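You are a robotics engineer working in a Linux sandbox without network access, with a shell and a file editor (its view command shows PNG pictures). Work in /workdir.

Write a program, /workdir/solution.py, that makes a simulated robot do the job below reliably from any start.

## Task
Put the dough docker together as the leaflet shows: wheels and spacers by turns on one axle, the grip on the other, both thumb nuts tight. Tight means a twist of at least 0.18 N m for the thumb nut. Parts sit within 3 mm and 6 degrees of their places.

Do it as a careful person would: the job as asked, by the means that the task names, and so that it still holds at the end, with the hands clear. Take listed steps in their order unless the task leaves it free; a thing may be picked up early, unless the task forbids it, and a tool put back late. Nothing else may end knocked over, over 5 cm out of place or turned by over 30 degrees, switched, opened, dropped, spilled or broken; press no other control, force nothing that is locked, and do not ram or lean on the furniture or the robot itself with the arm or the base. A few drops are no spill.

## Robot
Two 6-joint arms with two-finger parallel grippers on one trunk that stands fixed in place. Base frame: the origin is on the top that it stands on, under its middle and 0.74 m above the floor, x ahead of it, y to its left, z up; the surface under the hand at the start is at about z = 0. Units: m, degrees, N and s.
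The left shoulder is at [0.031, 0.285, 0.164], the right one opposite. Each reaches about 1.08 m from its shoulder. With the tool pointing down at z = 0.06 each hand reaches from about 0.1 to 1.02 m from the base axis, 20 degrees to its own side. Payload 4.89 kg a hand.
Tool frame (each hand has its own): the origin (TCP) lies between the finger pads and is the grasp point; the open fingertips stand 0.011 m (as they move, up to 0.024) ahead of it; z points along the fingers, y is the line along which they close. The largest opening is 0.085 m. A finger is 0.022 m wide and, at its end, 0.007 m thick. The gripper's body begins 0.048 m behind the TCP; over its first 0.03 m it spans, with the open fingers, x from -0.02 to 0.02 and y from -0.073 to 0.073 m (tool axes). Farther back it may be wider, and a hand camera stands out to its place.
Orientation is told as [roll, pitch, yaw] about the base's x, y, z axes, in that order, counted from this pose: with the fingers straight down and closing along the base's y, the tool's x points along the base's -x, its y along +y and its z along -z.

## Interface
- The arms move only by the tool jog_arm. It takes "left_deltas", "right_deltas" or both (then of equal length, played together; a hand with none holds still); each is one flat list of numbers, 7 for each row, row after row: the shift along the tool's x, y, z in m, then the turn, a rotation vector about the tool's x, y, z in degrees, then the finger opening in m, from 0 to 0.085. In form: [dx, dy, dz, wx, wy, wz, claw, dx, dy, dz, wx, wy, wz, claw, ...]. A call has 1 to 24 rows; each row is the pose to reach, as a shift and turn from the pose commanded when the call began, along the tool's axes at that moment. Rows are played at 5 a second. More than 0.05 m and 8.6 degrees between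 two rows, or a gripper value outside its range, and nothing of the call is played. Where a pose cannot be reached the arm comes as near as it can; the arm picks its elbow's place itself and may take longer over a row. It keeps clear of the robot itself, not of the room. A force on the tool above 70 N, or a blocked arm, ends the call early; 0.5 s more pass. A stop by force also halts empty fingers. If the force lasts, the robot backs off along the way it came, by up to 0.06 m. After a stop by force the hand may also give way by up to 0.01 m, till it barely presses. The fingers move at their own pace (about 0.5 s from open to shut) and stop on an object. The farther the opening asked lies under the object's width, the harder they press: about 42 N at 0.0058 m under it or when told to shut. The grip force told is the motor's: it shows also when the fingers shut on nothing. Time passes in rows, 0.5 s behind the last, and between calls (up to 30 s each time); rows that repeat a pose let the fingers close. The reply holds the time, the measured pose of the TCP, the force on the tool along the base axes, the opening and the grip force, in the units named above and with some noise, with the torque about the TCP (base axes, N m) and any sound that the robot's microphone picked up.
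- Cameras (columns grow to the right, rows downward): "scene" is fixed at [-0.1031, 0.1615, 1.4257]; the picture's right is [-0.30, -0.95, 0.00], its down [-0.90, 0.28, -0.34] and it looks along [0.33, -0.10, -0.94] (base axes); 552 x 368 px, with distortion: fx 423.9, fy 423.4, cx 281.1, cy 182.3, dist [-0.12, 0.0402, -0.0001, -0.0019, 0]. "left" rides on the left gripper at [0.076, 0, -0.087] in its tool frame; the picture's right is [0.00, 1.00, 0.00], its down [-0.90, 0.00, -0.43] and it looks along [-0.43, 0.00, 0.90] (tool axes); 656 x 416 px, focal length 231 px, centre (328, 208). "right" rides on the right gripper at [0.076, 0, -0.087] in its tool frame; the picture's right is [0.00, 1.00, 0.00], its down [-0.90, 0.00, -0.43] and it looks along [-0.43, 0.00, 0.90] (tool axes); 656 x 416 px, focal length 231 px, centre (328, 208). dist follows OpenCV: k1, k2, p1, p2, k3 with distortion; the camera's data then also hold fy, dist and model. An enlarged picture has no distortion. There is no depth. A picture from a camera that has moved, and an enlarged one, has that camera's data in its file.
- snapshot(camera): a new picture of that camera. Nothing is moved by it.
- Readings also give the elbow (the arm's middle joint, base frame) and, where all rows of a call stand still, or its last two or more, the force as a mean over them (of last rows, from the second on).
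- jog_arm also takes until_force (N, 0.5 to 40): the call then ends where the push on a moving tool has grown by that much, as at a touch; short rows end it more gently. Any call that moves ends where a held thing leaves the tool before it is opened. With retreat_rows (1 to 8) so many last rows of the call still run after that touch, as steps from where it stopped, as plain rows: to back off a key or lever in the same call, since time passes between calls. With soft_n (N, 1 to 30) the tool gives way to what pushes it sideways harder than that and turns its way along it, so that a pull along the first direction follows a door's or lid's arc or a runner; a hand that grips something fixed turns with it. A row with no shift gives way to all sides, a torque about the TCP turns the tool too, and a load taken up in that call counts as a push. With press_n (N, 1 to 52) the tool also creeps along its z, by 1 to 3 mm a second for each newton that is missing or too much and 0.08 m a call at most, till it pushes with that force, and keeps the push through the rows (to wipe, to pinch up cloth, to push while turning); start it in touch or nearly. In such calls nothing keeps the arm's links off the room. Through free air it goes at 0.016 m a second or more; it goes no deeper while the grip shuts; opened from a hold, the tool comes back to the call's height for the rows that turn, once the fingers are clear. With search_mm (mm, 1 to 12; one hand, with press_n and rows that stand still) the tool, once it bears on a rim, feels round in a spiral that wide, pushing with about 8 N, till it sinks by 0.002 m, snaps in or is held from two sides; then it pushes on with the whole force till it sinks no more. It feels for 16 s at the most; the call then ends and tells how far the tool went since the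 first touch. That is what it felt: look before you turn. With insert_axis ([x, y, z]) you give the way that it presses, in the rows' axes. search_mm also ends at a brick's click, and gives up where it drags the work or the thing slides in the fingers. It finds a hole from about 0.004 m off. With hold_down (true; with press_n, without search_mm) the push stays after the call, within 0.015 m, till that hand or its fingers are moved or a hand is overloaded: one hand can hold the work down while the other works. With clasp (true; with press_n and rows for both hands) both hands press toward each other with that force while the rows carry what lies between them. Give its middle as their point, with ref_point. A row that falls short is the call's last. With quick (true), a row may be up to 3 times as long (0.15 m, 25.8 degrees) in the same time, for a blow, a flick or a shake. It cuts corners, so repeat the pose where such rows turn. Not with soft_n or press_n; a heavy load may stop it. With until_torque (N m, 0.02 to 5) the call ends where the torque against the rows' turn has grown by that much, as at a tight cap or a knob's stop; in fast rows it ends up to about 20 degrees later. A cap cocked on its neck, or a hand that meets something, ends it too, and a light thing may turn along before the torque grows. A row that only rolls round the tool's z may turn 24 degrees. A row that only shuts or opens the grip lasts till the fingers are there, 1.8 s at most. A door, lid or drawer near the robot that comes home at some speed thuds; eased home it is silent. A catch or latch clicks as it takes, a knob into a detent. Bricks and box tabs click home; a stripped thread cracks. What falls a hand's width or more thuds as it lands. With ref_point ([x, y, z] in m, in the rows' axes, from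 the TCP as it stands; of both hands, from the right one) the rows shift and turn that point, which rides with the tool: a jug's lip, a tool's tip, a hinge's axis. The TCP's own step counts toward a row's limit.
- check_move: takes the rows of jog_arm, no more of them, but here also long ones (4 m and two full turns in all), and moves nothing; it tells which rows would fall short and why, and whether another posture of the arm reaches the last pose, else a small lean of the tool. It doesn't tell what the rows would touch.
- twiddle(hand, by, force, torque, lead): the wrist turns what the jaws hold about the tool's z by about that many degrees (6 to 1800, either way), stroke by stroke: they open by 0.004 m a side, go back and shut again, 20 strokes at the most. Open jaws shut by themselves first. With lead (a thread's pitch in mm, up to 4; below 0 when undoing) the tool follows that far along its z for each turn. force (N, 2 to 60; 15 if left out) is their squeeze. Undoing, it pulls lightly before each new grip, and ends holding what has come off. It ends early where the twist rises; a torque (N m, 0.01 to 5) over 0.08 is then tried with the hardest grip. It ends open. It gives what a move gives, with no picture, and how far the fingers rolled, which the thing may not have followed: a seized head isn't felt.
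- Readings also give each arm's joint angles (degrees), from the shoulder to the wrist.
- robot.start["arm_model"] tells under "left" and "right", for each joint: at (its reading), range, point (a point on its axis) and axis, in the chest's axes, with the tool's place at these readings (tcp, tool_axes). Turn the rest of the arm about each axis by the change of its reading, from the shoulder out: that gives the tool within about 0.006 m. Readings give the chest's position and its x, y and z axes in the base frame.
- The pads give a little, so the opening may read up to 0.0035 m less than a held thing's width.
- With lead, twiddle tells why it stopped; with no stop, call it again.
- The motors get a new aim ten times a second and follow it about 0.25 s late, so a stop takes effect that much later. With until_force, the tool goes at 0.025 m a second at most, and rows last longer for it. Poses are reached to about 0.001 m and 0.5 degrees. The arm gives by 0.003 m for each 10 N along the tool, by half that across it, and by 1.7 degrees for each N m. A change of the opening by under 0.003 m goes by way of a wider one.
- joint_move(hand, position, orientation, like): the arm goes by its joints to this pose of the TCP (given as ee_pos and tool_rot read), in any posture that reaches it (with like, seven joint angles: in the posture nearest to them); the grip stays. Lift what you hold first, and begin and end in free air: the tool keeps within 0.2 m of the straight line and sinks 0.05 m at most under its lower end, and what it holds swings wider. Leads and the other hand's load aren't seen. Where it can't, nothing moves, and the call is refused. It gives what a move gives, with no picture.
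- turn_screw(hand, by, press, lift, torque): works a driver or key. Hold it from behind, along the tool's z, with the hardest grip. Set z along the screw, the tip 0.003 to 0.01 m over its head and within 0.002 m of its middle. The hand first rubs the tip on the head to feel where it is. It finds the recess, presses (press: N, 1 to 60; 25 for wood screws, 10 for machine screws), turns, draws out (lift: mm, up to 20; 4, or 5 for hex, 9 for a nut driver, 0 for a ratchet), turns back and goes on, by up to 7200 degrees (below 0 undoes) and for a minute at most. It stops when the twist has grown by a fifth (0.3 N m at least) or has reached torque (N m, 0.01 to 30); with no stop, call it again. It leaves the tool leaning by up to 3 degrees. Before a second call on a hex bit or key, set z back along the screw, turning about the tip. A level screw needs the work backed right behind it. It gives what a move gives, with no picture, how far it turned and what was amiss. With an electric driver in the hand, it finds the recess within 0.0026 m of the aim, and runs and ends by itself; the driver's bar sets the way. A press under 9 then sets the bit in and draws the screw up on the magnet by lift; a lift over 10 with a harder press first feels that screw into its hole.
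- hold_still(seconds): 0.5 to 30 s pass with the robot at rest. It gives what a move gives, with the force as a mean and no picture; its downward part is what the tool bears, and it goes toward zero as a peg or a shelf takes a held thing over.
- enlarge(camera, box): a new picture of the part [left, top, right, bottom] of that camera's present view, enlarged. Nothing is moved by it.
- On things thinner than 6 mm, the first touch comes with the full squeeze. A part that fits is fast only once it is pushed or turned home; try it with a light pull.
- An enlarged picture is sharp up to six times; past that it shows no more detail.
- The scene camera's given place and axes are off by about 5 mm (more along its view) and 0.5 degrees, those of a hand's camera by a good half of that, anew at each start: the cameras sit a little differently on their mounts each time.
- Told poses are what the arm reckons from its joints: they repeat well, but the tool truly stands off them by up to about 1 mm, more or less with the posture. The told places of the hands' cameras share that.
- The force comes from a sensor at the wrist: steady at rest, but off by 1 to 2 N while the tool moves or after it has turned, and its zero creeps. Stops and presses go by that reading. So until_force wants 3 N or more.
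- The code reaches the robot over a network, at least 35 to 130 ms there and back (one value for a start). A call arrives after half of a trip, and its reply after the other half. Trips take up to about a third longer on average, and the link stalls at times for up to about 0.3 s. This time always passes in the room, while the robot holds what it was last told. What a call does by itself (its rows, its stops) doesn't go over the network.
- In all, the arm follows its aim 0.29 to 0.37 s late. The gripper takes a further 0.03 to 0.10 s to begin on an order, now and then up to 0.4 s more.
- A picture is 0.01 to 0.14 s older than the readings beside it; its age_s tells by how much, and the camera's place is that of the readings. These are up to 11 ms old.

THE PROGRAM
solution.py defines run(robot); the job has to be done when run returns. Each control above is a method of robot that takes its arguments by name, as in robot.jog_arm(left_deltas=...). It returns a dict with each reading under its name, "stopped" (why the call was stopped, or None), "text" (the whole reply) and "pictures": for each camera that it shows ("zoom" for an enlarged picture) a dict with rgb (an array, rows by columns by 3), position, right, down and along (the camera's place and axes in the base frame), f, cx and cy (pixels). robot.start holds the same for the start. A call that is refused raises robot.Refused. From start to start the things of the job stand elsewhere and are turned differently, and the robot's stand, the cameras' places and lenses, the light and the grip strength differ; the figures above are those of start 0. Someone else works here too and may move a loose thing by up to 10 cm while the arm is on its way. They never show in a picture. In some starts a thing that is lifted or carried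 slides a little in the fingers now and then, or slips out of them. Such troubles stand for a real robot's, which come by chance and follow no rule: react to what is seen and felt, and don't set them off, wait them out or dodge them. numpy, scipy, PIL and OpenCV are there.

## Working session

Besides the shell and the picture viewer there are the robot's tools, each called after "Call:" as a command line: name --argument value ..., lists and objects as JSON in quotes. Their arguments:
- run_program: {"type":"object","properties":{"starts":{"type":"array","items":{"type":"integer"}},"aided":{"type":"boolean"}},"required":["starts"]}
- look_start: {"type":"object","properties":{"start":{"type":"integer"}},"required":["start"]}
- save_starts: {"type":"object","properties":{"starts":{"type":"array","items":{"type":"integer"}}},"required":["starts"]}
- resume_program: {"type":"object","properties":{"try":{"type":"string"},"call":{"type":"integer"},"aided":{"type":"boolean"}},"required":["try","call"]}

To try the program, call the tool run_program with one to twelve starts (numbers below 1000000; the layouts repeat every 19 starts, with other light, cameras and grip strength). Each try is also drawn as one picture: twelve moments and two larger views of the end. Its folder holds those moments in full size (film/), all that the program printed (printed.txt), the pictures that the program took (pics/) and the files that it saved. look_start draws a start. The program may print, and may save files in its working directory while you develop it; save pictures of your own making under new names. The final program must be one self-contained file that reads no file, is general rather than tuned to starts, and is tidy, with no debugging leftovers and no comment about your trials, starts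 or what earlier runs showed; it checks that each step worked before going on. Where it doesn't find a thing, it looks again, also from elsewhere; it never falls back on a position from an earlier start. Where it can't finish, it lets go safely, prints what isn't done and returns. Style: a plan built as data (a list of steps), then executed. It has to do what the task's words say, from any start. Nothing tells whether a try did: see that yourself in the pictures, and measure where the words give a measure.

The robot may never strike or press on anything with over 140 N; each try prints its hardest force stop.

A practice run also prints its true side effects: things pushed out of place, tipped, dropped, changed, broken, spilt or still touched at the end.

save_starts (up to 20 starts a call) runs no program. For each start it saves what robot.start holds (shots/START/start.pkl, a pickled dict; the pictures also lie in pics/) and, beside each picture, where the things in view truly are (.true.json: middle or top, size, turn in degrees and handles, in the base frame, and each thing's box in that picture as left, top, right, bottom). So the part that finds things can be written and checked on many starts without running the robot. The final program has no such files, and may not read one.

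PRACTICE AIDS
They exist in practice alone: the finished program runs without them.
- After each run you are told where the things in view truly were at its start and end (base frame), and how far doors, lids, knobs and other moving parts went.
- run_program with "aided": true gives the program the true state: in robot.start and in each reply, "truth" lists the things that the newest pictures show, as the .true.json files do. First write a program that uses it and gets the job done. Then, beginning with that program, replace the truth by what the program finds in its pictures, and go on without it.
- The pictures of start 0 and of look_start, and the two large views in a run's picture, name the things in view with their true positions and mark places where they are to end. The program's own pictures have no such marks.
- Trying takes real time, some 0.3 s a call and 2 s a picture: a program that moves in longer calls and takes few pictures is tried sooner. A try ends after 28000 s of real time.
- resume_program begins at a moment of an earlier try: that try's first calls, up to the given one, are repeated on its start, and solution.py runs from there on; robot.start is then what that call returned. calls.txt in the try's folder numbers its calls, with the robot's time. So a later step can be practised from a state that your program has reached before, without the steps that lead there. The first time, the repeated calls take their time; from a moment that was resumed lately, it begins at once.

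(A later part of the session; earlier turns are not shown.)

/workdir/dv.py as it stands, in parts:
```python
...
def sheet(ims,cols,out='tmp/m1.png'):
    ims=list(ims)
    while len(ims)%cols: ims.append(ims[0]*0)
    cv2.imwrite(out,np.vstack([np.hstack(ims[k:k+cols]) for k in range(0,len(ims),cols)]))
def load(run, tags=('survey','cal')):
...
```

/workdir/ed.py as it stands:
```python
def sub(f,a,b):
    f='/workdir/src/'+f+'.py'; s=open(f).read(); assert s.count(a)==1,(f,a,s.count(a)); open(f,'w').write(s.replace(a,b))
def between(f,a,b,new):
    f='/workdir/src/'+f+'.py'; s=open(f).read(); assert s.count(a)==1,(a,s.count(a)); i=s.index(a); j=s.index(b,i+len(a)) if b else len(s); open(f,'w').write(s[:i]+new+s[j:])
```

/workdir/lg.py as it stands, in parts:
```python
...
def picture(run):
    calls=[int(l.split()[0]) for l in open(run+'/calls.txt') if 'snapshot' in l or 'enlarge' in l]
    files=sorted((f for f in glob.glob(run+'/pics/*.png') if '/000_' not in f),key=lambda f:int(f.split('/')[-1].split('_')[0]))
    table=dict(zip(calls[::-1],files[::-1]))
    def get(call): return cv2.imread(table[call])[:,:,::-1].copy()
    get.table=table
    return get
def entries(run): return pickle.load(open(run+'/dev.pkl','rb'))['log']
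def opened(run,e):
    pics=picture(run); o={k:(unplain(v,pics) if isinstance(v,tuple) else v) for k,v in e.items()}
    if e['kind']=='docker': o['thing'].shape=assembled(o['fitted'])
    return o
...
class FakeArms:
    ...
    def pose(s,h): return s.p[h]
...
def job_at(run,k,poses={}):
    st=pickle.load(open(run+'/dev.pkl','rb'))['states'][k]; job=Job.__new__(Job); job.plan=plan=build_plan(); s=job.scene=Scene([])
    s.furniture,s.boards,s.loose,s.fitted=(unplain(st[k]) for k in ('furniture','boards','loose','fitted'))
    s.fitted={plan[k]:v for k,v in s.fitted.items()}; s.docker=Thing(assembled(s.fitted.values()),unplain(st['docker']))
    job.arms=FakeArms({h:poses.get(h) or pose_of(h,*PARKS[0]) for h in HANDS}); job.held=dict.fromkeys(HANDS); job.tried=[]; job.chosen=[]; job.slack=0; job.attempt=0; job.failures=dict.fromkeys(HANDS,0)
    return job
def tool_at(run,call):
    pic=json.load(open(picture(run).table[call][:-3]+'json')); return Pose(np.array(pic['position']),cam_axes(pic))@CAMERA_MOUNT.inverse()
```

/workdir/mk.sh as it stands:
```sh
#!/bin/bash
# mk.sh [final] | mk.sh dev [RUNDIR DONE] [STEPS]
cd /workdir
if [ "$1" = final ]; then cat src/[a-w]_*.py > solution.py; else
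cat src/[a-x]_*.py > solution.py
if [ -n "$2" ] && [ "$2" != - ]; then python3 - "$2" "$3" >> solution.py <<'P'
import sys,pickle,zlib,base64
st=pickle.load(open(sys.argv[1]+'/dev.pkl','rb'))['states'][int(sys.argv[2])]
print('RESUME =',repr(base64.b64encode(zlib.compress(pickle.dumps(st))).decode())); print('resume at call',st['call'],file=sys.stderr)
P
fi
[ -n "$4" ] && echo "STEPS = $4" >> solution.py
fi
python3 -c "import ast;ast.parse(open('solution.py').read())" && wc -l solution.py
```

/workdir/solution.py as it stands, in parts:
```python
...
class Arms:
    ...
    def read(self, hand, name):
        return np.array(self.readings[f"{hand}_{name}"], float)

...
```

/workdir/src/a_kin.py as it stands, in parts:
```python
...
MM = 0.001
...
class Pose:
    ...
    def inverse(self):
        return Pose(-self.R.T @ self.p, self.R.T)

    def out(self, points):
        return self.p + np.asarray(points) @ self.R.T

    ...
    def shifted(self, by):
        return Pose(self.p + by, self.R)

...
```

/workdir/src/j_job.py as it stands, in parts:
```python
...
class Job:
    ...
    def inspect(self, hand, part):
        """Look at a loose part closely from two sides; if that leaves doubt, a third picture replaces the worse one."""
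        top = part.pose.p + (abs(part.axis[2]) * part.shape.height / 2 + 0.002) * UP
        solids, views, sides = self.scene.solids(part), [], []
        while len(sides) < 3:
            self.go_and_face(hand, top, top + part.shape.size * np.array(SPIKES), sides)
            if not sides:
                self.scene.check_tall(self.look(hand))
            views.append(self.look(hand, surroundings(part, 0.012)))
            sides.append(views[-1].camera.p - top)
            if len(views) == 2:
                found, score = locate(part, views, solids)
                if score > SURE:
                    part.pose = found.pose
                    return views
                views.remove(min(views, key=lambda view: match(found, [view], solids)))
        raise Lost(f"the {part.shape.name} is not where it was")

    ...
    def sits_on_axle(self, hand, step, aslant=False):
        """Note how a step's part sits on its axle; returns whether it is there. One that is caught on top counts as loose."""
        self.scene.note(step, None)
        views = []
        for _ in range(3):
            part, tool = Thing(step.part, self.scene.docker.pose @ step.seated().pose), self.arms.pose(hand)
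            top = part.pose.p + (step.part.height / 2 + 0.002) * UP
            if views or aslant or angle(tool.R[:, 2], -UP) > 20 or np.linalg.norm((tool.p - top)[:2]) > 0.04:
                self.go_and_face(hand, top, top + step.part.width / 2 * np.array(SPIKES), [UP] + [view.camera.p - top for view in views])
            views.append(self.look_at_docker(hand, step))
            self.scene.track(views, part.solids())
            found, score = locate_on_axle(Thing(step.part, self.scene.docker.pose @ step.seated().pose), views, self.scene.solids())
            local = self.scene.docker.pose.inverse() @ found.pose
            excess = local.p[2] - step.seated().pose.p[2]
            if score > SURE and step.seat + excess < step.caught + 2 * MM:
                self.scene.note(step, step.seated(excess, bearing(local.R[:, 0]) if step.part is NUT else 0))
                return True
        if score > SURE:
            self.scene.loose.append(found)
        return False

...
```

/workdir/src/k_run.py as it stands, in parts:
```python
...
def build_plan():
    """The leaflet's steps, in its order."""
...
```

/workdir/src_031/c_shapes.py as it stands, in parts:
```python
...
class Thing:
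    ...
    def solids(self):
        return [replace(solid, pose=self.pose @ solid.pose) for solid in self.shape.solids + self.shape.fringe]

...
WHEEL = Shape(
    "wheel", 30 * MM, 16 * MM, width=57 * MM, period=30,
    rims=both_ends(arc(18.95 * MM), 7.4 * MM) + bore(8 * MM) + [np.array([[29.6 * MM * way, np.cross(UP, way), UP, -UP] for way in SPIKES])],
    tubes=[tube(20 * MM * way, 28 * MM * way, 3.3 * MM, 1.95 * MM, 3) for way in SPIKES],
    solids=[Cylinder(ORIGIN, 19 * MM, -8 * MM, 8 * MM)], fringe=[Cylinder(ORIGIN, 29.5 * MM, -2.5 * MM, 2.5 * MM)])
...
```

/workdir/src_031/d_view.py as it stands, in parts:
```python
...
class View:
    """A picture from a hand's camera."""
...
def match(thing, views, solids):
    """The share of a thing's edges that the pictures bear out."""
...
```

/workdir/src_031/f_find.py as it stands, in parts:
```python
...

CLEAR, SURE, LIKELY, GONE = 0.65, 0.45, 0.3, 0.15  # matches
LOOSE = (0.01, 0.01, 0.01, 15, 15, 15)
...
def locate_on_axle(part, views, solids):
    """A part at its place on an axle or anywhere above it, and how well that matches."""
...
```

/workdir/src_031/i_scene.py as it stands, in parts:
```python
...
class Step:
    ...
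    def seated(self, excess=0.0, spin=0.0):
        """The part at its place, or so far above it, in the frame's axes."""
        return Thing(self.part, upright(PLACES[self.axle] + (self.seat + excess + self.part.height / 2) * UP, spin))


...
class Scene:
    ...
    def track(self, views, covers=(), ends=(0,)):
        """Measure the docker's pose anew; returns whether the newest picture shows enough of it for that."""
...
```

```bash
cd /workdir && python3 - <<'E'
from lg import *
ims=[]
for r,calls in (('160',(101,104,105,112,115,118)),('165',(571,574,577))):
    P=picture('runs/034_start'+r)
    for c in calls:
        im=cv2.resize(P(c)[:,:,::-1],(490,310),interpolation=cv2.INTER_AREA); cv2.putText(im,f'{r} {c}',(3,14),0,.5,(0,255,255)); ims.append(im)
sheet(ims,3)
E
sed -n '100,200p' runs/034_start160/calls.txt | awk '{printf "%s:%s(%s) ", $1,$4,$2}'
```

```text
100:jog_arm(157.2) 101:enlarge(157.3) 102:check_move(158.0) 103:jog_arm(159.4) 104:enlarge(159.5) 105:enlarge(159.9) 106:jog_arm(161.0) 107:jog_arm(162.1) 108:jog_arm(167.2) 109:jog_arm(169.7) 110:jog_arm(170.8) 111:jog_arm(172.5) 112:enlarge(172.5) 113:check_move(173.3) 114:jog_arm(176.4) 115:enlarge(176.4) 116:check_move(177.7) 117:jog_arm(180.2) 118:enlarge(180.2) 119:hold_still(182.5) 120:check_move(182.6) 121:jog_arm(185.9) 122:snapshot(186.0) 123:check_move(186.1) 124:jog_arm(188.8) 125:snapshot(188.9) 126:check_move(189.0) 127:jog_arm(193.1) 128:snapshot(193.1) 129:check_move(193.3) 130:jog_arm(196.0) 131:snapshot(196.0) 132:check_move(196.2) 133:jog_arm(198.3) 134:snapshot(198.3) 135:check_move(198.5) 136:jog_arm(200.5) 137:snapshot(200.6) 138:check_move(200.7) 139:jog_arm(202.4) 140:check_move(202.5) 141:jog_arm(204.9) 142:snapshot(205.0) 143:check_move(205.1) 144:jog_arm(207.6) 145:snapshot(207.6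) 146:check_move(207.8) 147:jog_arm(211.9) 148:snapshot(211.9) 149:check_move(212.1) 150:jog_arm(214.5) 151:snapshot(214.5) 152:check_move(214.7) 153:jog_arm(216.6) 154:snapshot(216.6) 155:check_move(216.8) 156:jog_arm(218.7) 157:snapshot(218.7) 158:check_move(248.8) 159:jog_arm(250.4) 160:check_move(250.5) 161:jog_arm(251.8) 162:snapshot(251.8) 163:check_move(252.0) 164:jog_arm(254.1) 165:snapshot(254.1) 166:check_move(254.2) 167:jog_arm(256.5) 168:snapshot(256.6) 169:check_move(256.8) 170:jog_arm(259.4) 171:snapshot(259.5) 172:check_move(259.6) 173:jog_arm(261.9) 174:snapshot(261.9) 175:check_move(262.1) 176:jog_arm(264.6) 177:snapshot(264.6) 178:check_move(264.8) 179:jog_arm(269.3) 180:check_move(269.4) 181:jog_arm(270.9) 182:snapshot(270.9) 183:check_move(271.1) 184:jog_arm(273.4) 185:snapshot(273.4) 186:check_move(273.6) 187:jog_arm(276.1) 188:snapshot(276.1) 189:check_move(276.3) 190:jog_arm(279.6) 191:snapshot(279.6) 192:check_move(279.8) 193:jog_arm(282.0) 194:snapshot(282.1) 195:check_move(282.2) 196:jog_arm(283.7) 197:snapshot(283.8) 198:check_move(313.9) 199:jog_arm(316.2) 200:enlarge(316.3) 
```

View /workdir/tmp/m1.png

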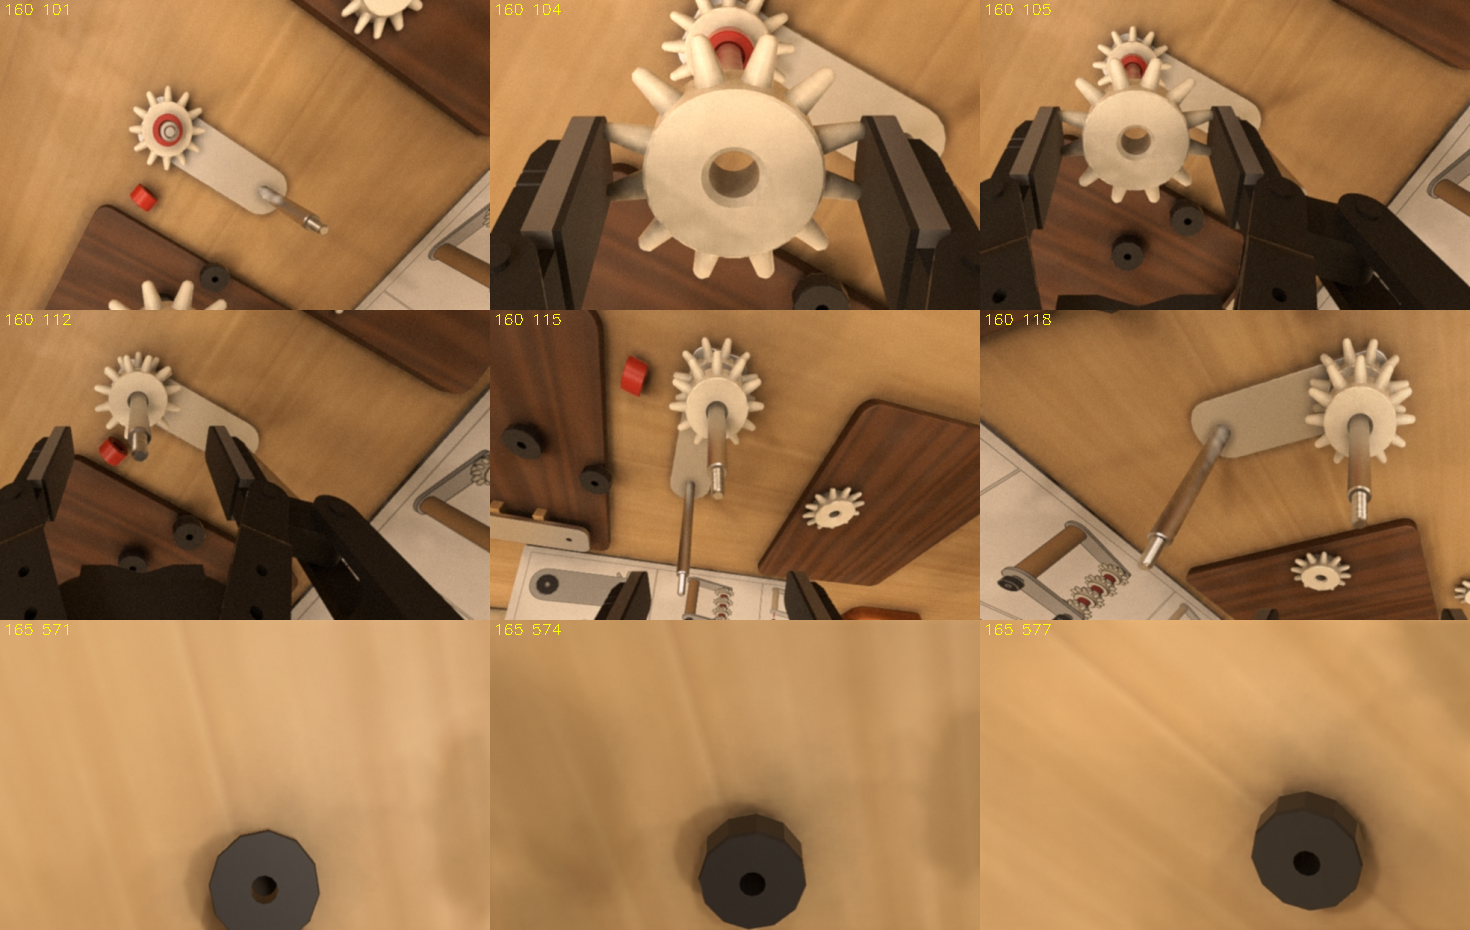

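```bash
cd /workdir && ./mk.sh dev - - 3 && tail -2 solution.py
```

```text
2293 solution.py
    pickle.dump(dict(log=DEV['log'], states=DEV['states']), open('dev.pkl', 'wb'))
STEPS = 3
```

Call:
run_program --starts '[160]' --aided true

```text
start 160: the program ran to its end; ended at 170 s after 112 calls; force stops 0; side effects: none; picture: runs/035_start160/film.png
truly, at the start (base frame, m): docker frame middle [0.308, -0.039, 0.063], turned 0.0 degrees; spiked wheel middle [0.305, 0.337, 0.008], turned 85.0 degrees; spacer middle [0.269, -0.094, 0.01], turned -12.0 degrees; spiked wheel middle [0.182, 0.199, 0.008], turned -79.0 degrees; spacer middle [0.122, -0.12, 0.007], turned 122.0 degrees; spiked wheel middle [0.332, 0.206, 0.02], turned -88.0 degrees; spiked wheel middle [0.339, 0.107, 0.02], turned 4.0 degrees; wooden grip middle [0.36, -0.272, 0.064], turned -91.0 degrees; side plate middle [0.446, -0.204, 0.027], turned -91.0 degrees; thumb nut middle [0.358, -0.122, 0.02], turned -133.0 degrees; thumb nut middle [0.333, -0.172, 0.02], turned -109.0 degrees; dough docker leaflet middle [0.606, -0.016, 0.133], turned -90.0 degrees; drying board middle [0.361, 0.179, 0.006], turned -88.0 degrees; drying board middle [0.361, -0.217, 0.019], turned -91.0 degrees
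truly, at the end (base frame, m): docker frame middle [0.308, -0.039, 0.063], turned 1.0 degrees; spiked wheel middle [0.305, 0.337, 0.008], turned 85.0 degrees; spacer middle [0.269, -0.094, 0.01], turned -12.0 degrees; spiked wheel middle [0.182, 0.199, 0.008], turned -79.0 degrees; spacer middle [0.26, -0.04, 0.028], turned 84.0 degrees; spiked wheel middle [0.26, -0.04, 0.013], turned -60.0 degrees; spacer middle [0.169, -0.272, 0.007], turned -123.0 degrees; spiked wheel middle [0.26, -0.04, 0.042], turned 31.0 degrees; wooden grip middle [0.36, -0.272, 0.064], turned -91.0 degrees; side plate middle [0.446, -0.204, 0.027], turned -91.0 degrees; thumb nut middle [0.358, -0.122, 0.02], turned -133.0 degrees; thumb nut middle [0.333, -0.172, 0.02], turned -109.0 degrees; drying board middle [0.361, -0.217, 0.019], turned -91.0 degrees; drying board middle [0.361, 0.179, 0.006], turned -88.0 degrees; dough docker leaflet middle [0.606, -0.016, 0.133], turned -90.0 degrees
112 end after 3 steps; sim 170 cpu 79 real 194 mem 361
```

```bash
cd /workdir && cp tmp/solution_033.py solution.py && cat runs/035_start160/log.txt
```

```text
[19 17s] stock True fr(308,-39,-1) gr(360,-272,64) si(446,-204,27) wh(182,199,9) wh(305,337,9) wh(339,107,22) wh(332,206,22) sp(269,-94,10) sp(122,-120,7) sp(169,-272,8) nu(358,-122,19) nu(333,-172,19)
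[28 53s] inspect left wheel [332.7 206.   20.7] tilt 0 yaw 1.5 m 0.79 err [ 0.7 -0.   0.7] ttilt 0
[36 65s] took left lean 0 from vertical 0 opening 57.1 grip 30.0
[39 69s] docker 1 [308.3 -38.5   0.8] yaw 0.0 n 208 m 0.81 err [0.3 0.5 0.3] ttilt 0
[42 71s] in hand shift [ 0.1 -0.1  0.4] turn [-0.  -0.1 -0.1] m 0.64
[43 71s] docker 2 [308.2 -38.5   0.5] yaw 0.0 n 92 m 0.79 err [ 0.2  0.5 -0. ] ttilt 0
[47 81s] felt down to 57.1 short [-0.  -0.   0.3] F [ 1.   1.  -0.4] 
[50 84s] docker 1 [308.  -38.7   1. ] yaw 0.1 n 113 m 0.60 err [0.  0.3 0.5] ttilt 0
[50 84s] on axle [ 0.1 -0.1 -0.5] tilt 0.1 m 0.53
[50 84s] >>> done, slide on: wheel, wheel axle, 5 mm up
[59 99s] inspect right spacer [ 122.2 -120.2    6.2] tilt 0 yaw -0.1 m 0.97 err [ 0.2 -0.2 -0.8] ttilt 0
[67 110s] took right lean 0 from vertical 0 opening 20.9 grip 30.1
[70 114s] docker 1 [307.9 -39.    0.4] yaw 0.2 n 229 m 0.78 err [-0.1 -0.  -0.1] ttilt 0
[73 116s] in hand shift [ 0.2 -0.6 -0.2] turn [-0.1  2.6 -0. ] m 0.88
[74 116s] docker 2 [308.  -39.    0.2] yaw 0.2 n 159 m 0.69 err [ 0.   0.  -0.3] ttilt 0
[78 126s] felt down to 54.7 short [-0.2 -0.2 -0. ] F [-0.4  0.  -1.4] 
[81 128s] docker 1 [307.7 -39.2   0.4] yaw 0.5 n 131 m 0.67 err [-0.3 -0.2 -0.1] ttilt 0
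[81 128s] on axle [ 0.1 -0.1  0.1] tilt 0.4 m 0.86
[81 128s] >>> done, slide on: spacer, wheel axle, 21 mm up
[90 140s] inspect left wheel [339.1 107.5  20.9] tilt 0 yaw 3.9 m 0.82 err [0.1 0.5 0.9] ttilt 0
[98 152s] took left lean 0 from vertical 0 opening 57.1 grip 29.7
[101 155s] docker 1 [308.4 -38.7   0.4] yaw 0.3 n 281 m 0.69 err [ 0.4  0.3 -0.1] ttilt 0
[104 157s] in hand shift [ 0.3 -0.1  0.1] turn [-0.  -0.2 -0.1] m 0.67
[105 157s] docker 2 [308.5 -38.7   0.1] yaw 0.3 n 193 m 0.60 err [ 0.5  0.3 -0.4] ttilt 0
[109 167s] felt down to 56.9 short [-0.3 -0.8 -0.1] F [ 1.1  0.2 -0.3] 
[112 170s] docker 1 [307.4 -39.3   1.2] yaw 0.8 n 97 m 0.63 err [-0.6 -0.3  0.7] ttilt 0
[112 170s] on axle [ 0.3 -0.  -0.4] tilt 0.3 m 0.47
[112 170s] >>> done, slide on: wheel, wheel axle, 34 mm up
[112 170s] >>> end after 3 steps; sim 170 cpu 79 real 194 mem 361
```

```bash
cd /workdir && cmp solution.py tmp/solution_033.py && cat > t41.py <<'E'
from lg import *
import collections
rows=[]
for run in sorted(glob.glob('runs/02[4-9]_start*')+glob.glob('runs/03*_start*')):
    if not os.path.exists(run+'/log.txt'): continue
    L=open(run+'/log.txt').read().splitlines()
    for k,l in enumerate(L):
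        if 'on axle' in l:
            nxt=next((x for x in L[k:] if '>>>' in x),'')
            part=next((p for p in ('wheel,','spacer,','grip,','plate,','nut,') if ' '+p in nxt),'?')
            rows.append((part,float(l.split()[-1]),run[5:],l.split()[0][1:],nxt.split('>>>')[-1]))
for part in ('wheel,','spacer,','grip,','plate,','nut,'):
    s=np.array([r[1] for r in rows if r[0]==part]); print(part,len(s),np.percentile(s,[0,2,5,10,25,50,75]))
for r in sorted(rows,key=lambda r:r[1])[:30]: print(r)
E
python3 t41.py; python3 lg.py 035_160:50,112
```

```text
wheel, 102 [0.05 0.06 0.08 0.1  0.51 0.59 0.62]
spacer, 67 [0.08 0.11 0.58 0.64 0.77 0.82 0.86]
grip, 23 [0.04 0.04 0.04 0.12 0.59 0.68 0.74]
plate, 28 [0.08 0.09 0.1  0.11 0.13 0.8  0.86]
nut, 111 [0.08 0.21 0.7  0.72 0.78 0.85 0.9 ]
('grip,', 0.04, '029_start143', '355', ' done, slide on: grip, grip axle, 5 mm up')
('grip,', 0.04, '029_start143', '358', ' done, slide on: grip, grip axle, 5 mm up')
('grip,', 0.05, '029_start143', '352', ' done, slide on: grip, grip axle, 5 mm up')
('wheel,', 0.05, '031_start149', '162', ' done, slide on: wheel, wheel axle, 5 mm up')
('wheel,', 0.06, '024_start122', '79', ' done, slide on: wheel, wheel axle, 5 mm up')
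('wheel,', 0.06, '031_start149', '165', ' done, slide on: wheel, wheel axle, 5 mm up')
('wheel,', 0.06, '031_start149', '168', ' done, slide on: wheel, wheel axle, 5 mm up')
('wheel,', 0.08, '024_start122', '82', ' done, slide on: wheel, wheel axle, 5 mm up')
('plate,', 0.08, '024_start127', '428', ' slide on: side plate, axles, 109 mm up: the left hand did not arrive: stopped in row 7 (left hand): the held thing left the tool; the commanded pose is now the measured one')
('spacer,', 0.08, '024_start99', '174', ' done, slide on: spacer, wheel axle, 50 mm up')
('wheel,', 0.08, '024_start99', '315', ' done, slide on: wheel, wheel axle, 63 mm up')
('nut,', 0.08, '031_start133', '369', ' done, screw on: nut, wheel axle, 114 mm up')
('plate,', 0.09, '024_start127', '540', ' slide on: side plate, axles, 109 mm up: no way to take a side plate')
('wheel,', 0.09, '024_start99', '312', ' done, slide on: wheel, wheel axle, 63 mm up')
('nut,', 0.09, '031_start133', '366', ' done, screw on: nut, wheel axle, 114 mm up')
('wheel,', 0.1, '024_start122', '85', ' done, slide on: wheel, wheel axle, 5 mm up')
('wheel,', 0.1, '029_start134', '272', ' done, slide on: wheel, wheel axle, 92 mm up')
('wheel,', 0.1, '029_start144', '144', ' done, slide on: wheel, wheel axle, 34 mm up')
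('wheel,', 0.1, '029_start144', '150', ' done, slide on: wheel, wheel axle, 34 mm up')
('nut,', 0.1, '031_start133', '363', ' done, screw on: nut, wheel axle, 114 mm up')
('plate,', 0.11, '024_start127', '425', ' slide on: side plate, axles, 109 mm up: the left hand did not arrive: stopped in row 7 (left hand): the held thing left the tool; the commanded pose is now the measured one')
('plate,', 0.11, '024_start127', '431', ' slide on: side plate, axles, 109 mm up: the left hand did not arrive: stopped in row 7 (left hand): the held thing left the tool; the commanded pose is now the measured one')
('plate,', 0.11, '024_start127', '534', ' slide on: side plate, axles, 109 mm up: no way to take a side plate')
('spacer,', 0.11, '024_start99', '177', ' done, slide on: spacer, wheel axle, 50 mm up')
('spacer,', 0.11, '024_start99', '180', ' done, slide on: spacer, wheel axle, 50 mm up')
('wheel,', 0.11, '029_start144', '147', ' done, slide on: wheel, wheel axle, 34 mm up')
('plate,', 0.12, '024_start127', '537', ' slide on: side plate, axles, 109 mm up: no way to take a side plate')
('wheel,', 0.12, '024_start99', '309', ' done, slide on: wheel, wheel axle, 63 mm up')
('wheel,', 0.12, '029_start134', '269', ' done, slide on: wheel, wheel axle, 92 mm up')
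('plate,', 0.12, '031_start149', '527', ' done, slide on: side plate, axles, 109 mm up')
```

View /workdir/tmp/m1.png

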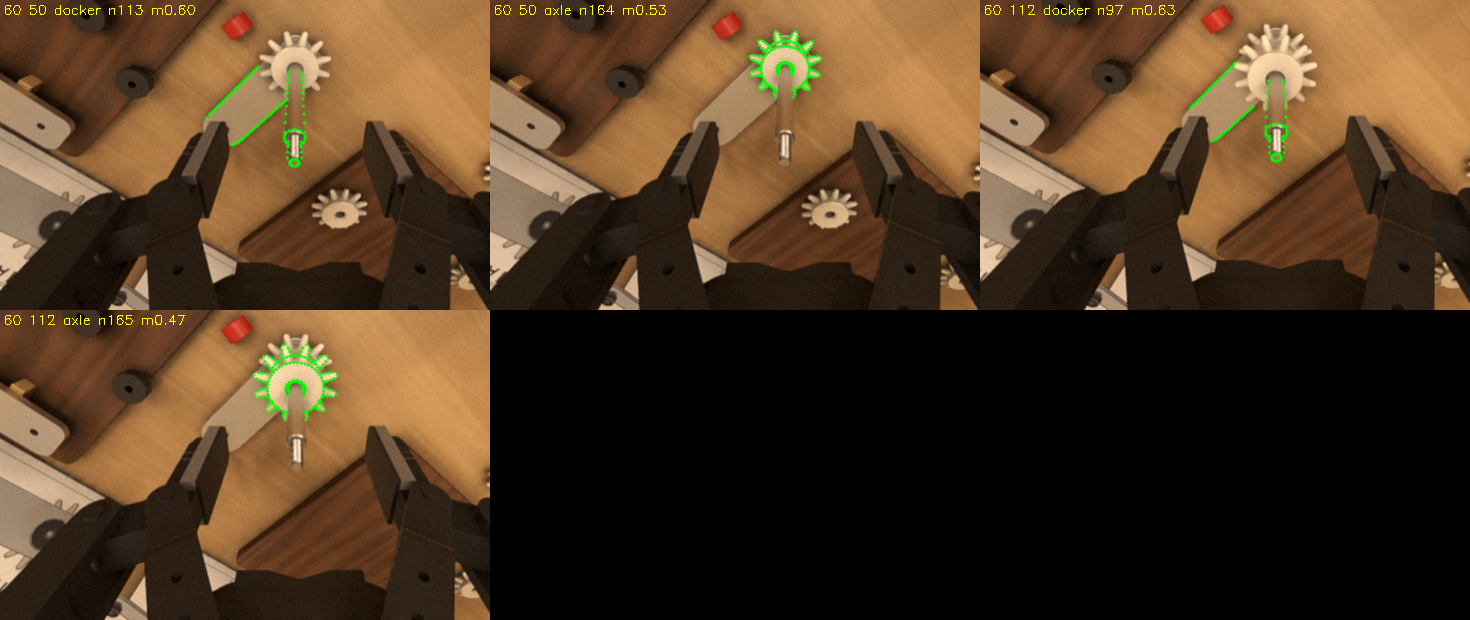

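```bash
cd /workdir && cat >> t41.py <<'E'
print()
for r in sorted(rows,key=lambda r:r[1]):
    if .125<r[1]<.54: print(r[:4],r[4][:90])
E
python3 t41.py | sed -n '/^$/,$p'
cat > t42.py <<'E'
# negatives: ask for the NEXT part in pictures where it is not there yet (same kind of view as the real check)
from lg import *
import collections
plan=build_plan(); out=collections.defaultdict(list)
for run in sorted(glob.glob('runs/029_start*')+glob.glob('runs/031_start*')+['runs/035_start160']):
    for e in entries(run):
        if e['kind']!='axle': continue
        o=opened(run,e); k=len(o['fitted'])
        if k>=10 or match(o['thing'],o['views'],o['solids'])<SURE or o['before'].shape is not plan[k].part: continue
        frame=o['before'].pose@plan[k].seated().pose.inverse()
        nxt=plan[k+1]
        if nxt.axle!=plan[k].axle: continue
        found,s=locate_on_axle(Thing(nxt.part,frame@nxt.seated().pose),o['views'],o['solids']+o['thing'].solids())
        out[nxt.part.name].append((round(s,2),run[5:],e['call']))
for k,v in out.items(): print(k,len(v),np.percentile([x[0] for x in v],[50,90,100]),sorted(v)[-4:])
E
time python3 t42.py
```

```text
('plate,', 0.13, '031_start149', '524')  done, slide on: side plate, axles, 109 mm up
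('wheel,', 0.14, '029_start134', '266')  done, slide on: wheel, wheel axle, 92 mm up
('plate,', 0.21, '031_start149', '521')  done, slide on: side plate, axles, 109 mm up
('grip,', 0.39, '024_start132', '269')  done, slide on: grip, grip axle, 5 mm up
('wheel,', 0.43, '029_start138', '108')  done, slide on: wheel, wheel axle, 34 mm up
('wheel,', 0.47, '024_start132', '108')  done, slide on: wheel, wheel axle, 34 mm up
('wheel,', 0.47, '029_start136', '152')  done, slide on: wheel, wheel axle, 34 mm up
('wheel,', 0.47, '035_start160', '112')  done, slide on: wheel, wheel axle, 34 mm up
('wheel,', 0.49, '024_start116', '108')  done, slide on: wheel, wheel axle, 34 mm up
('wheel,', 0.49, '029_start138', '111')  done, slide on: wheel, wheel axle, 34 mm up
('wheel,', 0.49, '029_start138', '172')  done, slide on: wheel, wheel axle, 63 mm up
('wheel,', 0.5, '024_start132', '172')  done, slide on: wheel, wheel axle, 63 mm up
('wheel,', 0.51, '024_start113', '172')  done, slide on: wheel, wheel axle, 63 mm up
('grip,', 0.51, '024_start132', '272')  done, slide on: grip, grip axle, 5 mm up
('wheel,', 0.51, '031_start140', '173')  done, slide on: wheel, wheel axle, 63 mm up
('wheel,', 0.51, '031_start149', '261')  done, slide on: wheel, wheel axle, 34 mm up
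('wheel,', 0.52, '031_start135', '50')  done, slide on: wheel, wheel axle, 5 mm up
('wheel,', 0.53, '024_start113', '108')  done, slide on: wheel, wheel axle, 34 mm up
('wheel,', 0.53, '024_start116', '50')  done, slide on: wheel, wheel axle, 5 mm up
('wheel,', 0.53, '031_start140', '112')  done, slide on: wheel, wheel axle, 34 mm up
('wheel,', 0.53, '035_start160', '50')  done, slide on: wheel, wheel axle, 5 mm up
spacer 44 [0.11 0.18 0.31] [(np.float64(0.21), '029_start134', 174), (np.float64(0.23), '031_start149', 197), (np.float64(0.3), '031_start133', 50), (np.float64(0.31), '031_start135', 108)]
wheel 43 [0.12 0.2  0.24] [(np.float64(0.21), '029_start145', 81), (np.float64(0.23), '029_start138', 203), (np.float64(0.23), '029_start145', 203), (np.float64(0.24), '029_start144', 271)]
real	0m22.147s
user	0m21.593s
sys	0m0.419s
```

```bash
cd /workdir && cat > t43.py <<'E'
from lg import *
plan=build_plan(); step=plan[2]
o=opened('runs/035_start160',[e for e in entries('runs/035_start160') if e['kind']=='axle'][-1]); like=o['views'][0]
off=like.tool.p-tool_at('runs/035_start160',like.call).p
job=job_at('runs/035_start160',2); run='runs/034_start160'; views=[]
for c in (112,115,118):
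    f=picture(run).table[c]; pic=json.load(open(f[:-3]+'json')); pic['rgb']=cv2.imread(f)[:,:,::-1].copy()
    views.append(View(pic,tool_at(run,c).shifted(off),like.mount,like.opening))
    part=Thing(WHEEL,job.scene.docker.pose@step.seated().pose); job.scene.track(views,part.solids())
    part=Thing(WHEEL,job.scene.docker.pose@step.seated().pose)
    found,s=locate_on_axle(part,views,job.scene.solids()); print(c,round(s,2),(found.pose.p-part.pose.p)*1000)
E
python3 t43.py
for r in runs/029_start* runs/031_start* runs/032_start*; do echo $r $(grep -h "WRUNG" $r/log.txt | awk '{print $4,$5}') grip $(grep -h "took" $r/log.txt | head -1 | awk '{print $NF}'); done
```

```text
112 0.43 [-0.44  0.07 -0.6 ]
115 0.38 [-0.49  0.11  1.26]
118 0.42 [-0.26  0.22  0.38]
runs/029_start134 True 0.37 True 0.33 grip 29.6
runs/029_start136 True 0.34 True 0.25 grip 27.4
runs/029_start138 grip 19.4
runs/029_start139 True 0.32 True 0.34 grip 31.9
runs/029_start143 True 0.34 False 0.26 False 0.11 True 0.33 grip 31.2
runs/029_start144 True 0.40 True 0.36 grip 36.6
runs/029_start145 True 0.34 True 0.43 grip 44.9
runs/031_start133 True 0.34 True 0.36 grip 44.5
runs/031_start135 grip 20.4
runs/031_start140 True 0.36 True 0.32 grip 26.9
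runs/031_start147 True 0.35 True 0.38 grip 39.5
runs/031_start148 True 0.33 True 0.33 grip 39.4
runs/031_start149 True 0.40 True 0.39 grip 28.0
runs/031_start150 True 0.37 True 0.43 grip 41.8
runs/032_start135 True 0.20 True 0.21 grip 20.3
```

```bash
cd /workdir && python3 - <<'E'
from ed import *
sub('j_job','''            if score > SURE and step.seat + excess < step.caught + 2 * MM:
''','''            seen = score > np.interp(len(views), (1, 3), (SURE, FAIR))  # a chance match does not hold from several sides
            if seen and step.seat + excess < step.caught + 2 * MM:
''')
sub('j_job','''        if score > SURE:
            self.scene.loose.append(found)
''','''        if seen:
            self.scene.loose.append(found)
''')
sub('f_find','CLEAR, SURE, LIKELY, GONE = 0.65, 0.45, 0.3, 0.15  # matches','CLEAR, SURE, FAIR, LIKELY, GONE = 0.65, 0.45, 0.33, 0.3, 0.15  # matches')
E
for r in 032_start135 029_start136 029_start143; do echo == $r; grep -B22 WRUNG runs/$r/log.txt | grep -E "roll|WRUNG" | sed -E 's/other F \[[^]]*\] \[[^]]*\]//; s/F \[[^]]*\]//; s/\[\(.do., \[[^]]*\], /fr /; s/\), \(.th., \[[^]]*\],/ nut/' | cut -c1-110 | tail -48; done
```

```text
== 032_start135
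[389 660s] roll -300  yaw 88.9  T [16. 38. -7.] open 40.3  fr -91.0 nut -166.0)]
[392 664s] roll 100  yaw -11.5  T [ -4. -21.   7.] open 25.8  fr -92.0 nut 94.0)]
[393 666s] roll 100  yaw -111.6  T [ 14. -37.   1.] open 25.8  fr -92.0 nut -6.0)]
[394 667s] roll 100  yaw 148.5  T [-11.   6.   5.] open 25.8  fr -92.0 nut -106.0)]
[395 672s] roll -300  yaw 88.4  T [ 0. 44. -5.] open 40.3  fr -92.0 nut -106.0)]
[398 676s] roll 100  yaw -11.7  T [ 14. -31.   4.] open 25.8  fr -91.0 nut 154.0)]
[399 678s] roll 100  yaw -111.4  T [ -9. -13.  10.] open 25.8  fr -91.0 nut 54.0)]
[400 680s] roll 100  yaw 148.4  T [-6. -4.  0.] open 25.8  fr -91.0 nut -46.0)]
[401 684s] roll -300  yaw 88.4  T [ 13.  40. -12.] open 40.3  fr -91.0 nut -46.0)]
[404 688s] roll 100  yaw -11.4  T [ -4. -16.   7.] open 25.8  fr -91.0 nut -146.0)]
[405 690s] roll 100  yaw -111.5  T [  0. -20.   8.] open 25.8  fr -91.0 nut 114.0)]
[406 692s] roll 100  yaw 148.8  T [-14.  -8.  12.] open 25.8  fr -92.0 nut 14.0)]
[407 696s] roll -300  yaw 88.7  T [11. 39. -8.] open 40.3  fr -92.0 nut 14.0)]
[410 699s] roll 100  yaw 79.3  T [ -7.   2. -21.] open 25.8 STOP fr -90.0 nut 4.0)]
[411 702s] roll -30  yaw 110.0  T [-13.   1.  -2.] open 40.3  fr -90.0 nut 4.0)]
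[414 704s] roll 3  yaw 106.4  T [ 3.  6. 20.] open 25.8  fr -92.0 nut 1.0)]
[415 705s] roll 3  yaw 103.4  T [-1.  0. 20.] open 25.8  fr -93.0 nut 0.0)]
[416 706s] roll 3  yaw 100.7  T [ 1. 12. 22.] open 26.2  fr -93.0 nut -3.0)]
[417 707s] roll 3  yaw 97.5  T [-1.  2. 27.] open 26.2  fr -93.0 nut -5.0)]
[418 708s] roll 3  yaw 94.7  T [-2. -1. 28.] open 26.2  fr -93.0 nut -7.0)]
[419 709s] roll 3  yaw 91.6  T [-7. -3. 25.] open 27.0  fr -93.0 nut -7.0)]
[420 710s] roll 3  yaw 88.5  T [-9. -3. 18.] open 27.0  fr -93.0 nut -7.0)]
[420 710s] WRUNG True 0.20
[501 836s] roll 100  yaw -76.5  T [-27.  49.  -5.] open 25.8  fr -93.0 nut -2.0)]
[502 841s] roll -300  yaw -136.7  T [ 30. -57.   7.] open 40.3  fr -93.0 nut -2.0)]
[505 845s] roll 100  yaw 123.7  T [6. 5. 0.] open 25.8  fr -93.0 nut -101.0)]
[506 846s] roll 100  yaw 23.3  T [-23.  40.  -1.] open 25.8  fr -93.0 nut 158.0)]
[507 848s] roll 100  yaw -76.3  T [-23.  50.  -5.] open 25.8  fr -93.0 nut 59.0)]
[508 853s] roll -300  yaw -136.3  T [ 29. -46.   6.] open 40.3  fr -93.0 nut 59.0)]
[511 857s] roll 100  yaw 123.6  T [-12.   2.   2.] open 25.8  fr -93.0 nut -41.0)]
[512 858s] roll 100  yaw 23.7  T [-19.  40.  -1.] open 25.8  fr -93.0 nut -141.0)]
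[513 860s] roll 100  yaw -76.7  T [-28.  49.  -6.] open 25.8  fr -93.0 nut 118.0)]
[514 865s] roll -300  yaw -136.6  T [ 25. -43.   7.] open 40.3  fr -93.0 nut 118.0)]
[517 869s] roll 100  yaw 123.5  T [ 14. -17.   1.] open 25.8  fr -93.0 nut 19.0)]
[518 870s] roll 100  yaw 23.4  T [-22.  42.  -3.] open 25.8  fr -93.0 nut -81.0)]
[519 872s] roll 100  yaw -76.5  T [-32.  50.   5.] open 25.8  fr -93.0 nut 179.0)]
[520 877s] roll -300  yaw -136.6  T [ 22. -48.   8.] open 40.3  fr -93.0 nut 179.0)]
[523 880s] roll 100  yaw -145.8  T [ -3.  -6. -18.] open 25.8 STOP fr -92.0 nut 168.0)]
[524 882s] roll 0  yaw -145.0  T [ 6. -6.  0.] open 40.3  fr -93.0 nut 168.0)]
[527 884s] roll 3  yaw -148.4  T [ 2. -3. 21.] open 25.8  fr -94.0 nut 166.0)]
[528 885s] roll 3  yaw -151.4  T [-3.  2. 21.] open 25.8  fr -94.0 nut 164.0)]
[529 886s] roll 3  yaw -154.3  T [ 2. -1. 26.] open 25.8  fr -95.0 nut 162.0)]
[530 887s] roll 3  yaw -157.6  T [ 2. -1. 24.] open 26.2  fr -95.0 nut 159.0)]
[531 888s] roll 3  yaw -160.3  T [ 0. -3. 29.] open 26.2  fr -95.0 nut 157.0)]
[532 889s] roll 3  yaw -163.6  T [ 3. -9. 21.] open 26.2  fr -95.0 nut 155.0)]
[532 889s] WRUNG True 0.21
== 029_start136
[495 755s] roll 100  yaw -99.0  T [ 28. -27.  -1.] open 25.8  fr 5.0 nut -174.0)]
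[496 759s] roll -300  yaw -158.7  T [-13.  46.   0.] open 40.5  fr 5.0 nut -174.0)]
[499 763s] roll 100  yaw 100.9  T [ 15. -25.   3.] open 25.8  fr 5.0 nut 86.0)]
[500 765s] roll 100  yaw 0.8  T [  5. -23.   3.] open 25.8  fr 5.0 nut -14.0)]
[501 767s] roll 100  yaw -99.2  T [ 10. -30.   2.] open 25.8  fr 6.0 nut -114.0)]
[502 772s] roll -300  yaw -159.2  T [-9. 43.  1.] open 40.5  fr 6.0 nut -114.0)]
[505 776s] roll 100  yaw 100.7  T [9. 5. 2.] open 25.8  fr 5.0 nut 146.0)]
[506 778s] roll 100  yaw 0.9  T [  5. -39.   3.] open 25.8  fr 5.0 nut 46.0)]
[507 780s] roll 100  yaw -99.2  T [ 14. -27.   2.] open 25.8  fr 5.0 nut -54.0)]
[508 784s] roll -300  yaw -159.2  T [-7. 41.  0.] open 40.5  fr 5.0 nut -54.0)]
[511 789s] roll 100  yaw 100.8  T [-5. -4.  1.] open 25.8  fr 5.0 nut -154.0)]
[512 791s] roll 100  yaw 1.1  T [-13. -25.   4.] open 25.8  fr 5.0 nut 106.0)]
[513 793s] roll 100  yaw -99.2  T [ 19. -26.  10.] open 25.8  fr 5.0 nut 6.0)]
[514 797s] roll -300  yaw -159.4  T [-14.  31.  -1.] open 40.5  fr 5.0 nut 6.0)]
[517 801s] roll 100  yaw -174.0  T [  2.   6. -17.] open 25.8 STOP fr 6.0 nut -9.0)]
[518 803s] roll -30  yaw -141.5  T [3. 0. 1.] open 40.5  fr 6.0 nut -7.0)]
[521 806s] roll 3  yaw -146.5  T [ 7.  7. 21.] open 25.8  fr 4.0 nut -11.0)]
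[522 807s] roll 3  yaw -149.4  T [-4.  5. 25.] open 25.8  fr 4.0 nut -13.0)]
[523 808s] roll 3  yaw -152.4  T [12. -7. 29.] open 26.5  fr 4.0 nut -16.0)]
[524 809s] roll 3  yaw -155.5  T [ 2. 12. 32.] open 26.5  fr 4.0 nut -18.0)]
[525 810s] roll 3  yaw -158.1  T [ 5. -3. 32.] open 26.5  fr 4.0 nut -20.0)]
[526 811s] roll 3  yaw -161.3  T [10.  7. 35.] open 26.5  fr 4.0 nut -23.0)]
[526 811s] WRUNG True 0.34
[607 945s] roll 100  yaw 9.7  T [-12. -43.  -9.] open 25.8  fr 4.0 nut -36.0)]
[608 947s] roll 100  yaw -90.1  T [ -6. -28. -13.] open 25.8  fr 4.0 nut -135.0)]
[609 949s] roll 100  yaw 169.7  T [  0. -20.  -2.] open 25.8  fr 4.0 nut 124.0)]
[610 953s] roll -300  yaw 109.8  T [14. 74. 28.] open 40.5  fr 4.0 nut 124.0)]
[613 957s] roll 100  yaw 9.5  T [  0. -39. -10.] open 25.8  fr 4.0 nut 25.0)]
[614 959s] roll 100  yaw -90.2  T [ -9. -47. -11.] open 25.8  fr 3.0 nut -75.0)]
[615 961s] roll 100  yaw 169.5  T [ -3. -11.  -2.] open 25.8  fr 3.0 nut -175.0)]
[616 966s] roll -300  yaw 109.4  T [ 8. 93. 25.] open 40.5  fr 3.0 nut -175.0)]
[619 970s] roll 100  yaw 9.6  T [ -3. -33.  -8.] open 25.8  fr 4.0 nut 85.0)]
[620 972s] roll 100  yaw -90.4  T [  0. -19. -11.] open 25.8  fr 4.0 nut -15.0)]
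[621 974s] roll 100  yaw 169.5  T [ 5. -7.  8.] open 25.8  fr 3.0 nut -115.0)]
[622 978s] roll -300  yaw 109.7  T [20. 82. 27.] open 40.5  fr 3.0 nut -115.0)]
[625 982s] roll 100  yaw 96.8  T [-12.   7. -15.] open 25.8 STOP fr 4.0 nut -129.0)]
[626 984s] roll 0  yaw 101.3  T [-1. -2. -2.] open 40.5  fr 4.0 nut -125.0)]
[629 987s] roll 3  yaw 94.5  T [ 1. -3. 21.] open 26.5  fr 3.0 nut -128.0)]
[630 988s] roll 3  yaw 91.5  T [-6. -9. 21.] open 26.5  fr 3.0 nut -131.0)]
[631 989s] roll 3  yaw 88.3  T [-18.  -3.  27.] open 26.5  fr 3.0 nut -134.0)]
[632 990s] roll 3  yaw 85.6  T [-5. -4. 26.] open 26.5  fr 3.0 nut -137.0)]
[633 991s] roll 3  yaw 82.5  T [-9. -3. 29.] open 26.5  fr 3.0 nut -139.0)]
[634 992s] roll 3  yaw 79.5  T [  0. -14.  30.] open 26.5  fr 2.0 nut -142.0)]
[635 993s] roll 3  yaw 76.5  T [-15.  -2.  27.] open 26.9  fr 2.0 nut -142.0)]
[636 994s] roll 3  yaw 73.4  T [ 2. -6. 23.] open 26.9  fr 2.0 nut -142.0)]
[636 994s] WRUNG True 0.25
== 029_start143
[502 720s] roll 100  yaw -83.7  T [16. 42.  6.] open 26.0  fr -96.0 nut 80.0)]
[503 722s] roll 100  yaw 176.4  T [ 3.  8. 12.] open 26.0  fr -96.0 nut -20.0)]
[504 726s] roll -300  yaw 115.9  T [-25. -33.  -4.] open 40.3  fr -96.0 nut -20.0)]
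[507 730s] roll 100  yaw 99.8  T [ -5.  20. -19.] open 26.0 STOP fr -95.0 nut -35.0)]
[508 732s] roll 0  yaw 100.7  T [-2.  4. -1.] open 40.3  fr -95.0 nut -35.0)]
[511 735s] roll 3  yaw 97.1  T [-14.   1.  21.] open 26.0  fr -96.0 nut -38.0)]
[512 736s] roll 3  yaw 94.3  T [-10.  15.  25.] open 26.0  fr -96.0 nut -40.0)]
[513 737s] roll 3  yaw 91.5  T [-4. -1. 27.] open 26.0  fr -97.0 nut -42.0)]
[514 738s] roll 3  yaw 88.3  T [ 1. -3. 30.] open 26.0  fr -97.0 nut -45.0)]
[515 738s] roll 3  yaw 85.7  T [-6.  9. 31.] open 26.4  fr -97.0 nut -47.0)]
[516 739s] roll 3  yaw 82.5  T [ -3. -16.  33.] open 26.4  fr -97.0 nut -50.0)]
[516 739s] WRUNG True 0.34
[611 893s] roll 100  yaw -97.3  T [11. 54.  6.] open 26.0  fr -97.0 nut 9.0)]
[612 897s] roll -300  yaw -157.3  T [-23. -55.  -3.] open 40.3  fr -97.0 nut 9.0)]
[615 901s] roll 100  yaw 116.3  T [ 11.   4. -16.] open 26.0 STOP fr -96.0 nut -78.0)]
[616 904s] roll -90  yaw -153.3  T [ 2. -3.  0.] open 40.3  fr -96.0 nut -78.0)]
[619 907s] roll 3  yaw -156.1  T [ 8.  8. 15.] open 26.0  fr -97.0 nut -81.0)]
[620 908s] roll 3  yaw -159.1  T [12.  3. 17.] open 26.0  fr -97.0 nut -84.0)]
[621 909s] roll 3  yaw -162.1  T [ 9.  9. 19.] open 26.0  fr -97.0 nut -87.0)]
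[622 910s] roll 3  yaw -165.1  T [ 0.  1. 22.] open 26.0  fr -98.0 nut -89.0)]
[623 911s] roll 3  yaw -168.0  T [-2. 11. 21.] open 26.0  fr -98.0 nut -92.0)]
[624 912s] roll 3  yaw -170.9  T [14. -1. 23.] open 26.0  fr -98.0 nut -95.0)]
[625 913s] roll 3  yaw -173.8  T [ 2.  2. 26.] open 26.0  fr -98.0 nut -98.0)]
[626 914s] roll 3  yaw -177.0  T [11.  0. 24.] open 26.0  fr -98.0 nut -101.0)]
[627 914s] roll 3  yaw -180.0  T [ 5.  1. 27.] open 26.4  fr -98.0 nut -103.0)]
[628 915s] roll 3  yaw 176.9  T [ 6.  1. 25.] open 26.4  fr -98.0 nut -106.0)]
[629 916s] roll 3  yaw 174.0  T [ 7. 13. 25.] open 26.4  fr -98.0 nut -109.0)]
[630 917s] roll 3  yaw 171.0  T [13.  5. 31.] open 26.4  fr -98.0 nut -111.0)]
[631 918s] roll 3  yaw 168.5  T [ 6. 10. 27.] open 26.4  fr -98.0 nut -114.0)]
[632 919s] roll 3  yaw 165.1  T [ 6.  9. 31.] open 26.4  fr -99.0 nut -117.0)]
[633 920s] roll 3  yaw 162.3  T [ 5.  6. 34.] open 26.4  fr -99.0 nut -119.0)]
[634 921s] roll 3  yaw 159.2  T [ 4.  7. 34.] open 26.4  fr -99.0 nut -121.0)]
[635 922s] roll 3  yaw 156.1  T [ 2.  6. 29.] open 26.7  fr -99.0 nut -122.0)]
[636 923s] roll 3  yaw 152.9  T [-6.  9. 26.] open 26.7  fr -99.0 nut -122.0)]
[636 923s] WRUNG False 0.26
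[637 925s] roll -60  yaw -147.4  T [13. -2.  0.] open 40.0  fr -99.0 nut -122.0)]
[640 929s] roll 100  yaw -149.7  T [-14. -11. -25.] open 26.7 STOP fr -96.0 nut -119.0)]
[641 930s] roll 0  yaw -148.4  T [-6. -2.  1.] open 40.0  fr -96.0 nut -119.0)]
[644 933s] roll 3  yaw -152.3  T [-3. -1. 22.] open 26.7  fr -98.0 nut -121.0)]
[645 934s] roll 3  yaw -155.4  T [-10.  -3.  17.] open 26.7  fr -98.0 nut -121.0)]
[646 935s] roll 3  yaw -158.5  T [-2.  5. 12.] open 26.7  fr -98.0 nut -121.0)]
[646 935s] WRUNG False 0.11
[647 937s] roll 0  yaw -159.0  T [-13.  -2.   0.] open 40.9  fr -98.0 nut -121.0)]
[650 940s] roll 100  yaw -169.0  T [ 11. -12. -22.] open 26.0 STOP fr -98.0 nut -124.0)]
[651 942s] roll -30  yaw -136.9  T [-6.  8.  1.] open 40.3  fr -98.0 nut -124.0)]
[654 946s] roll 3  yaw -141.6  T [ 5.  3. 29.] open 26.0  fr -99.0 nut -125.0)]
[655 947s] roll 3  yaw -144.6  T [22. 21. 34.] open 26.4  fr -100.0 nut -126.0)]
[655 947s] WRUNG True 0.33
```

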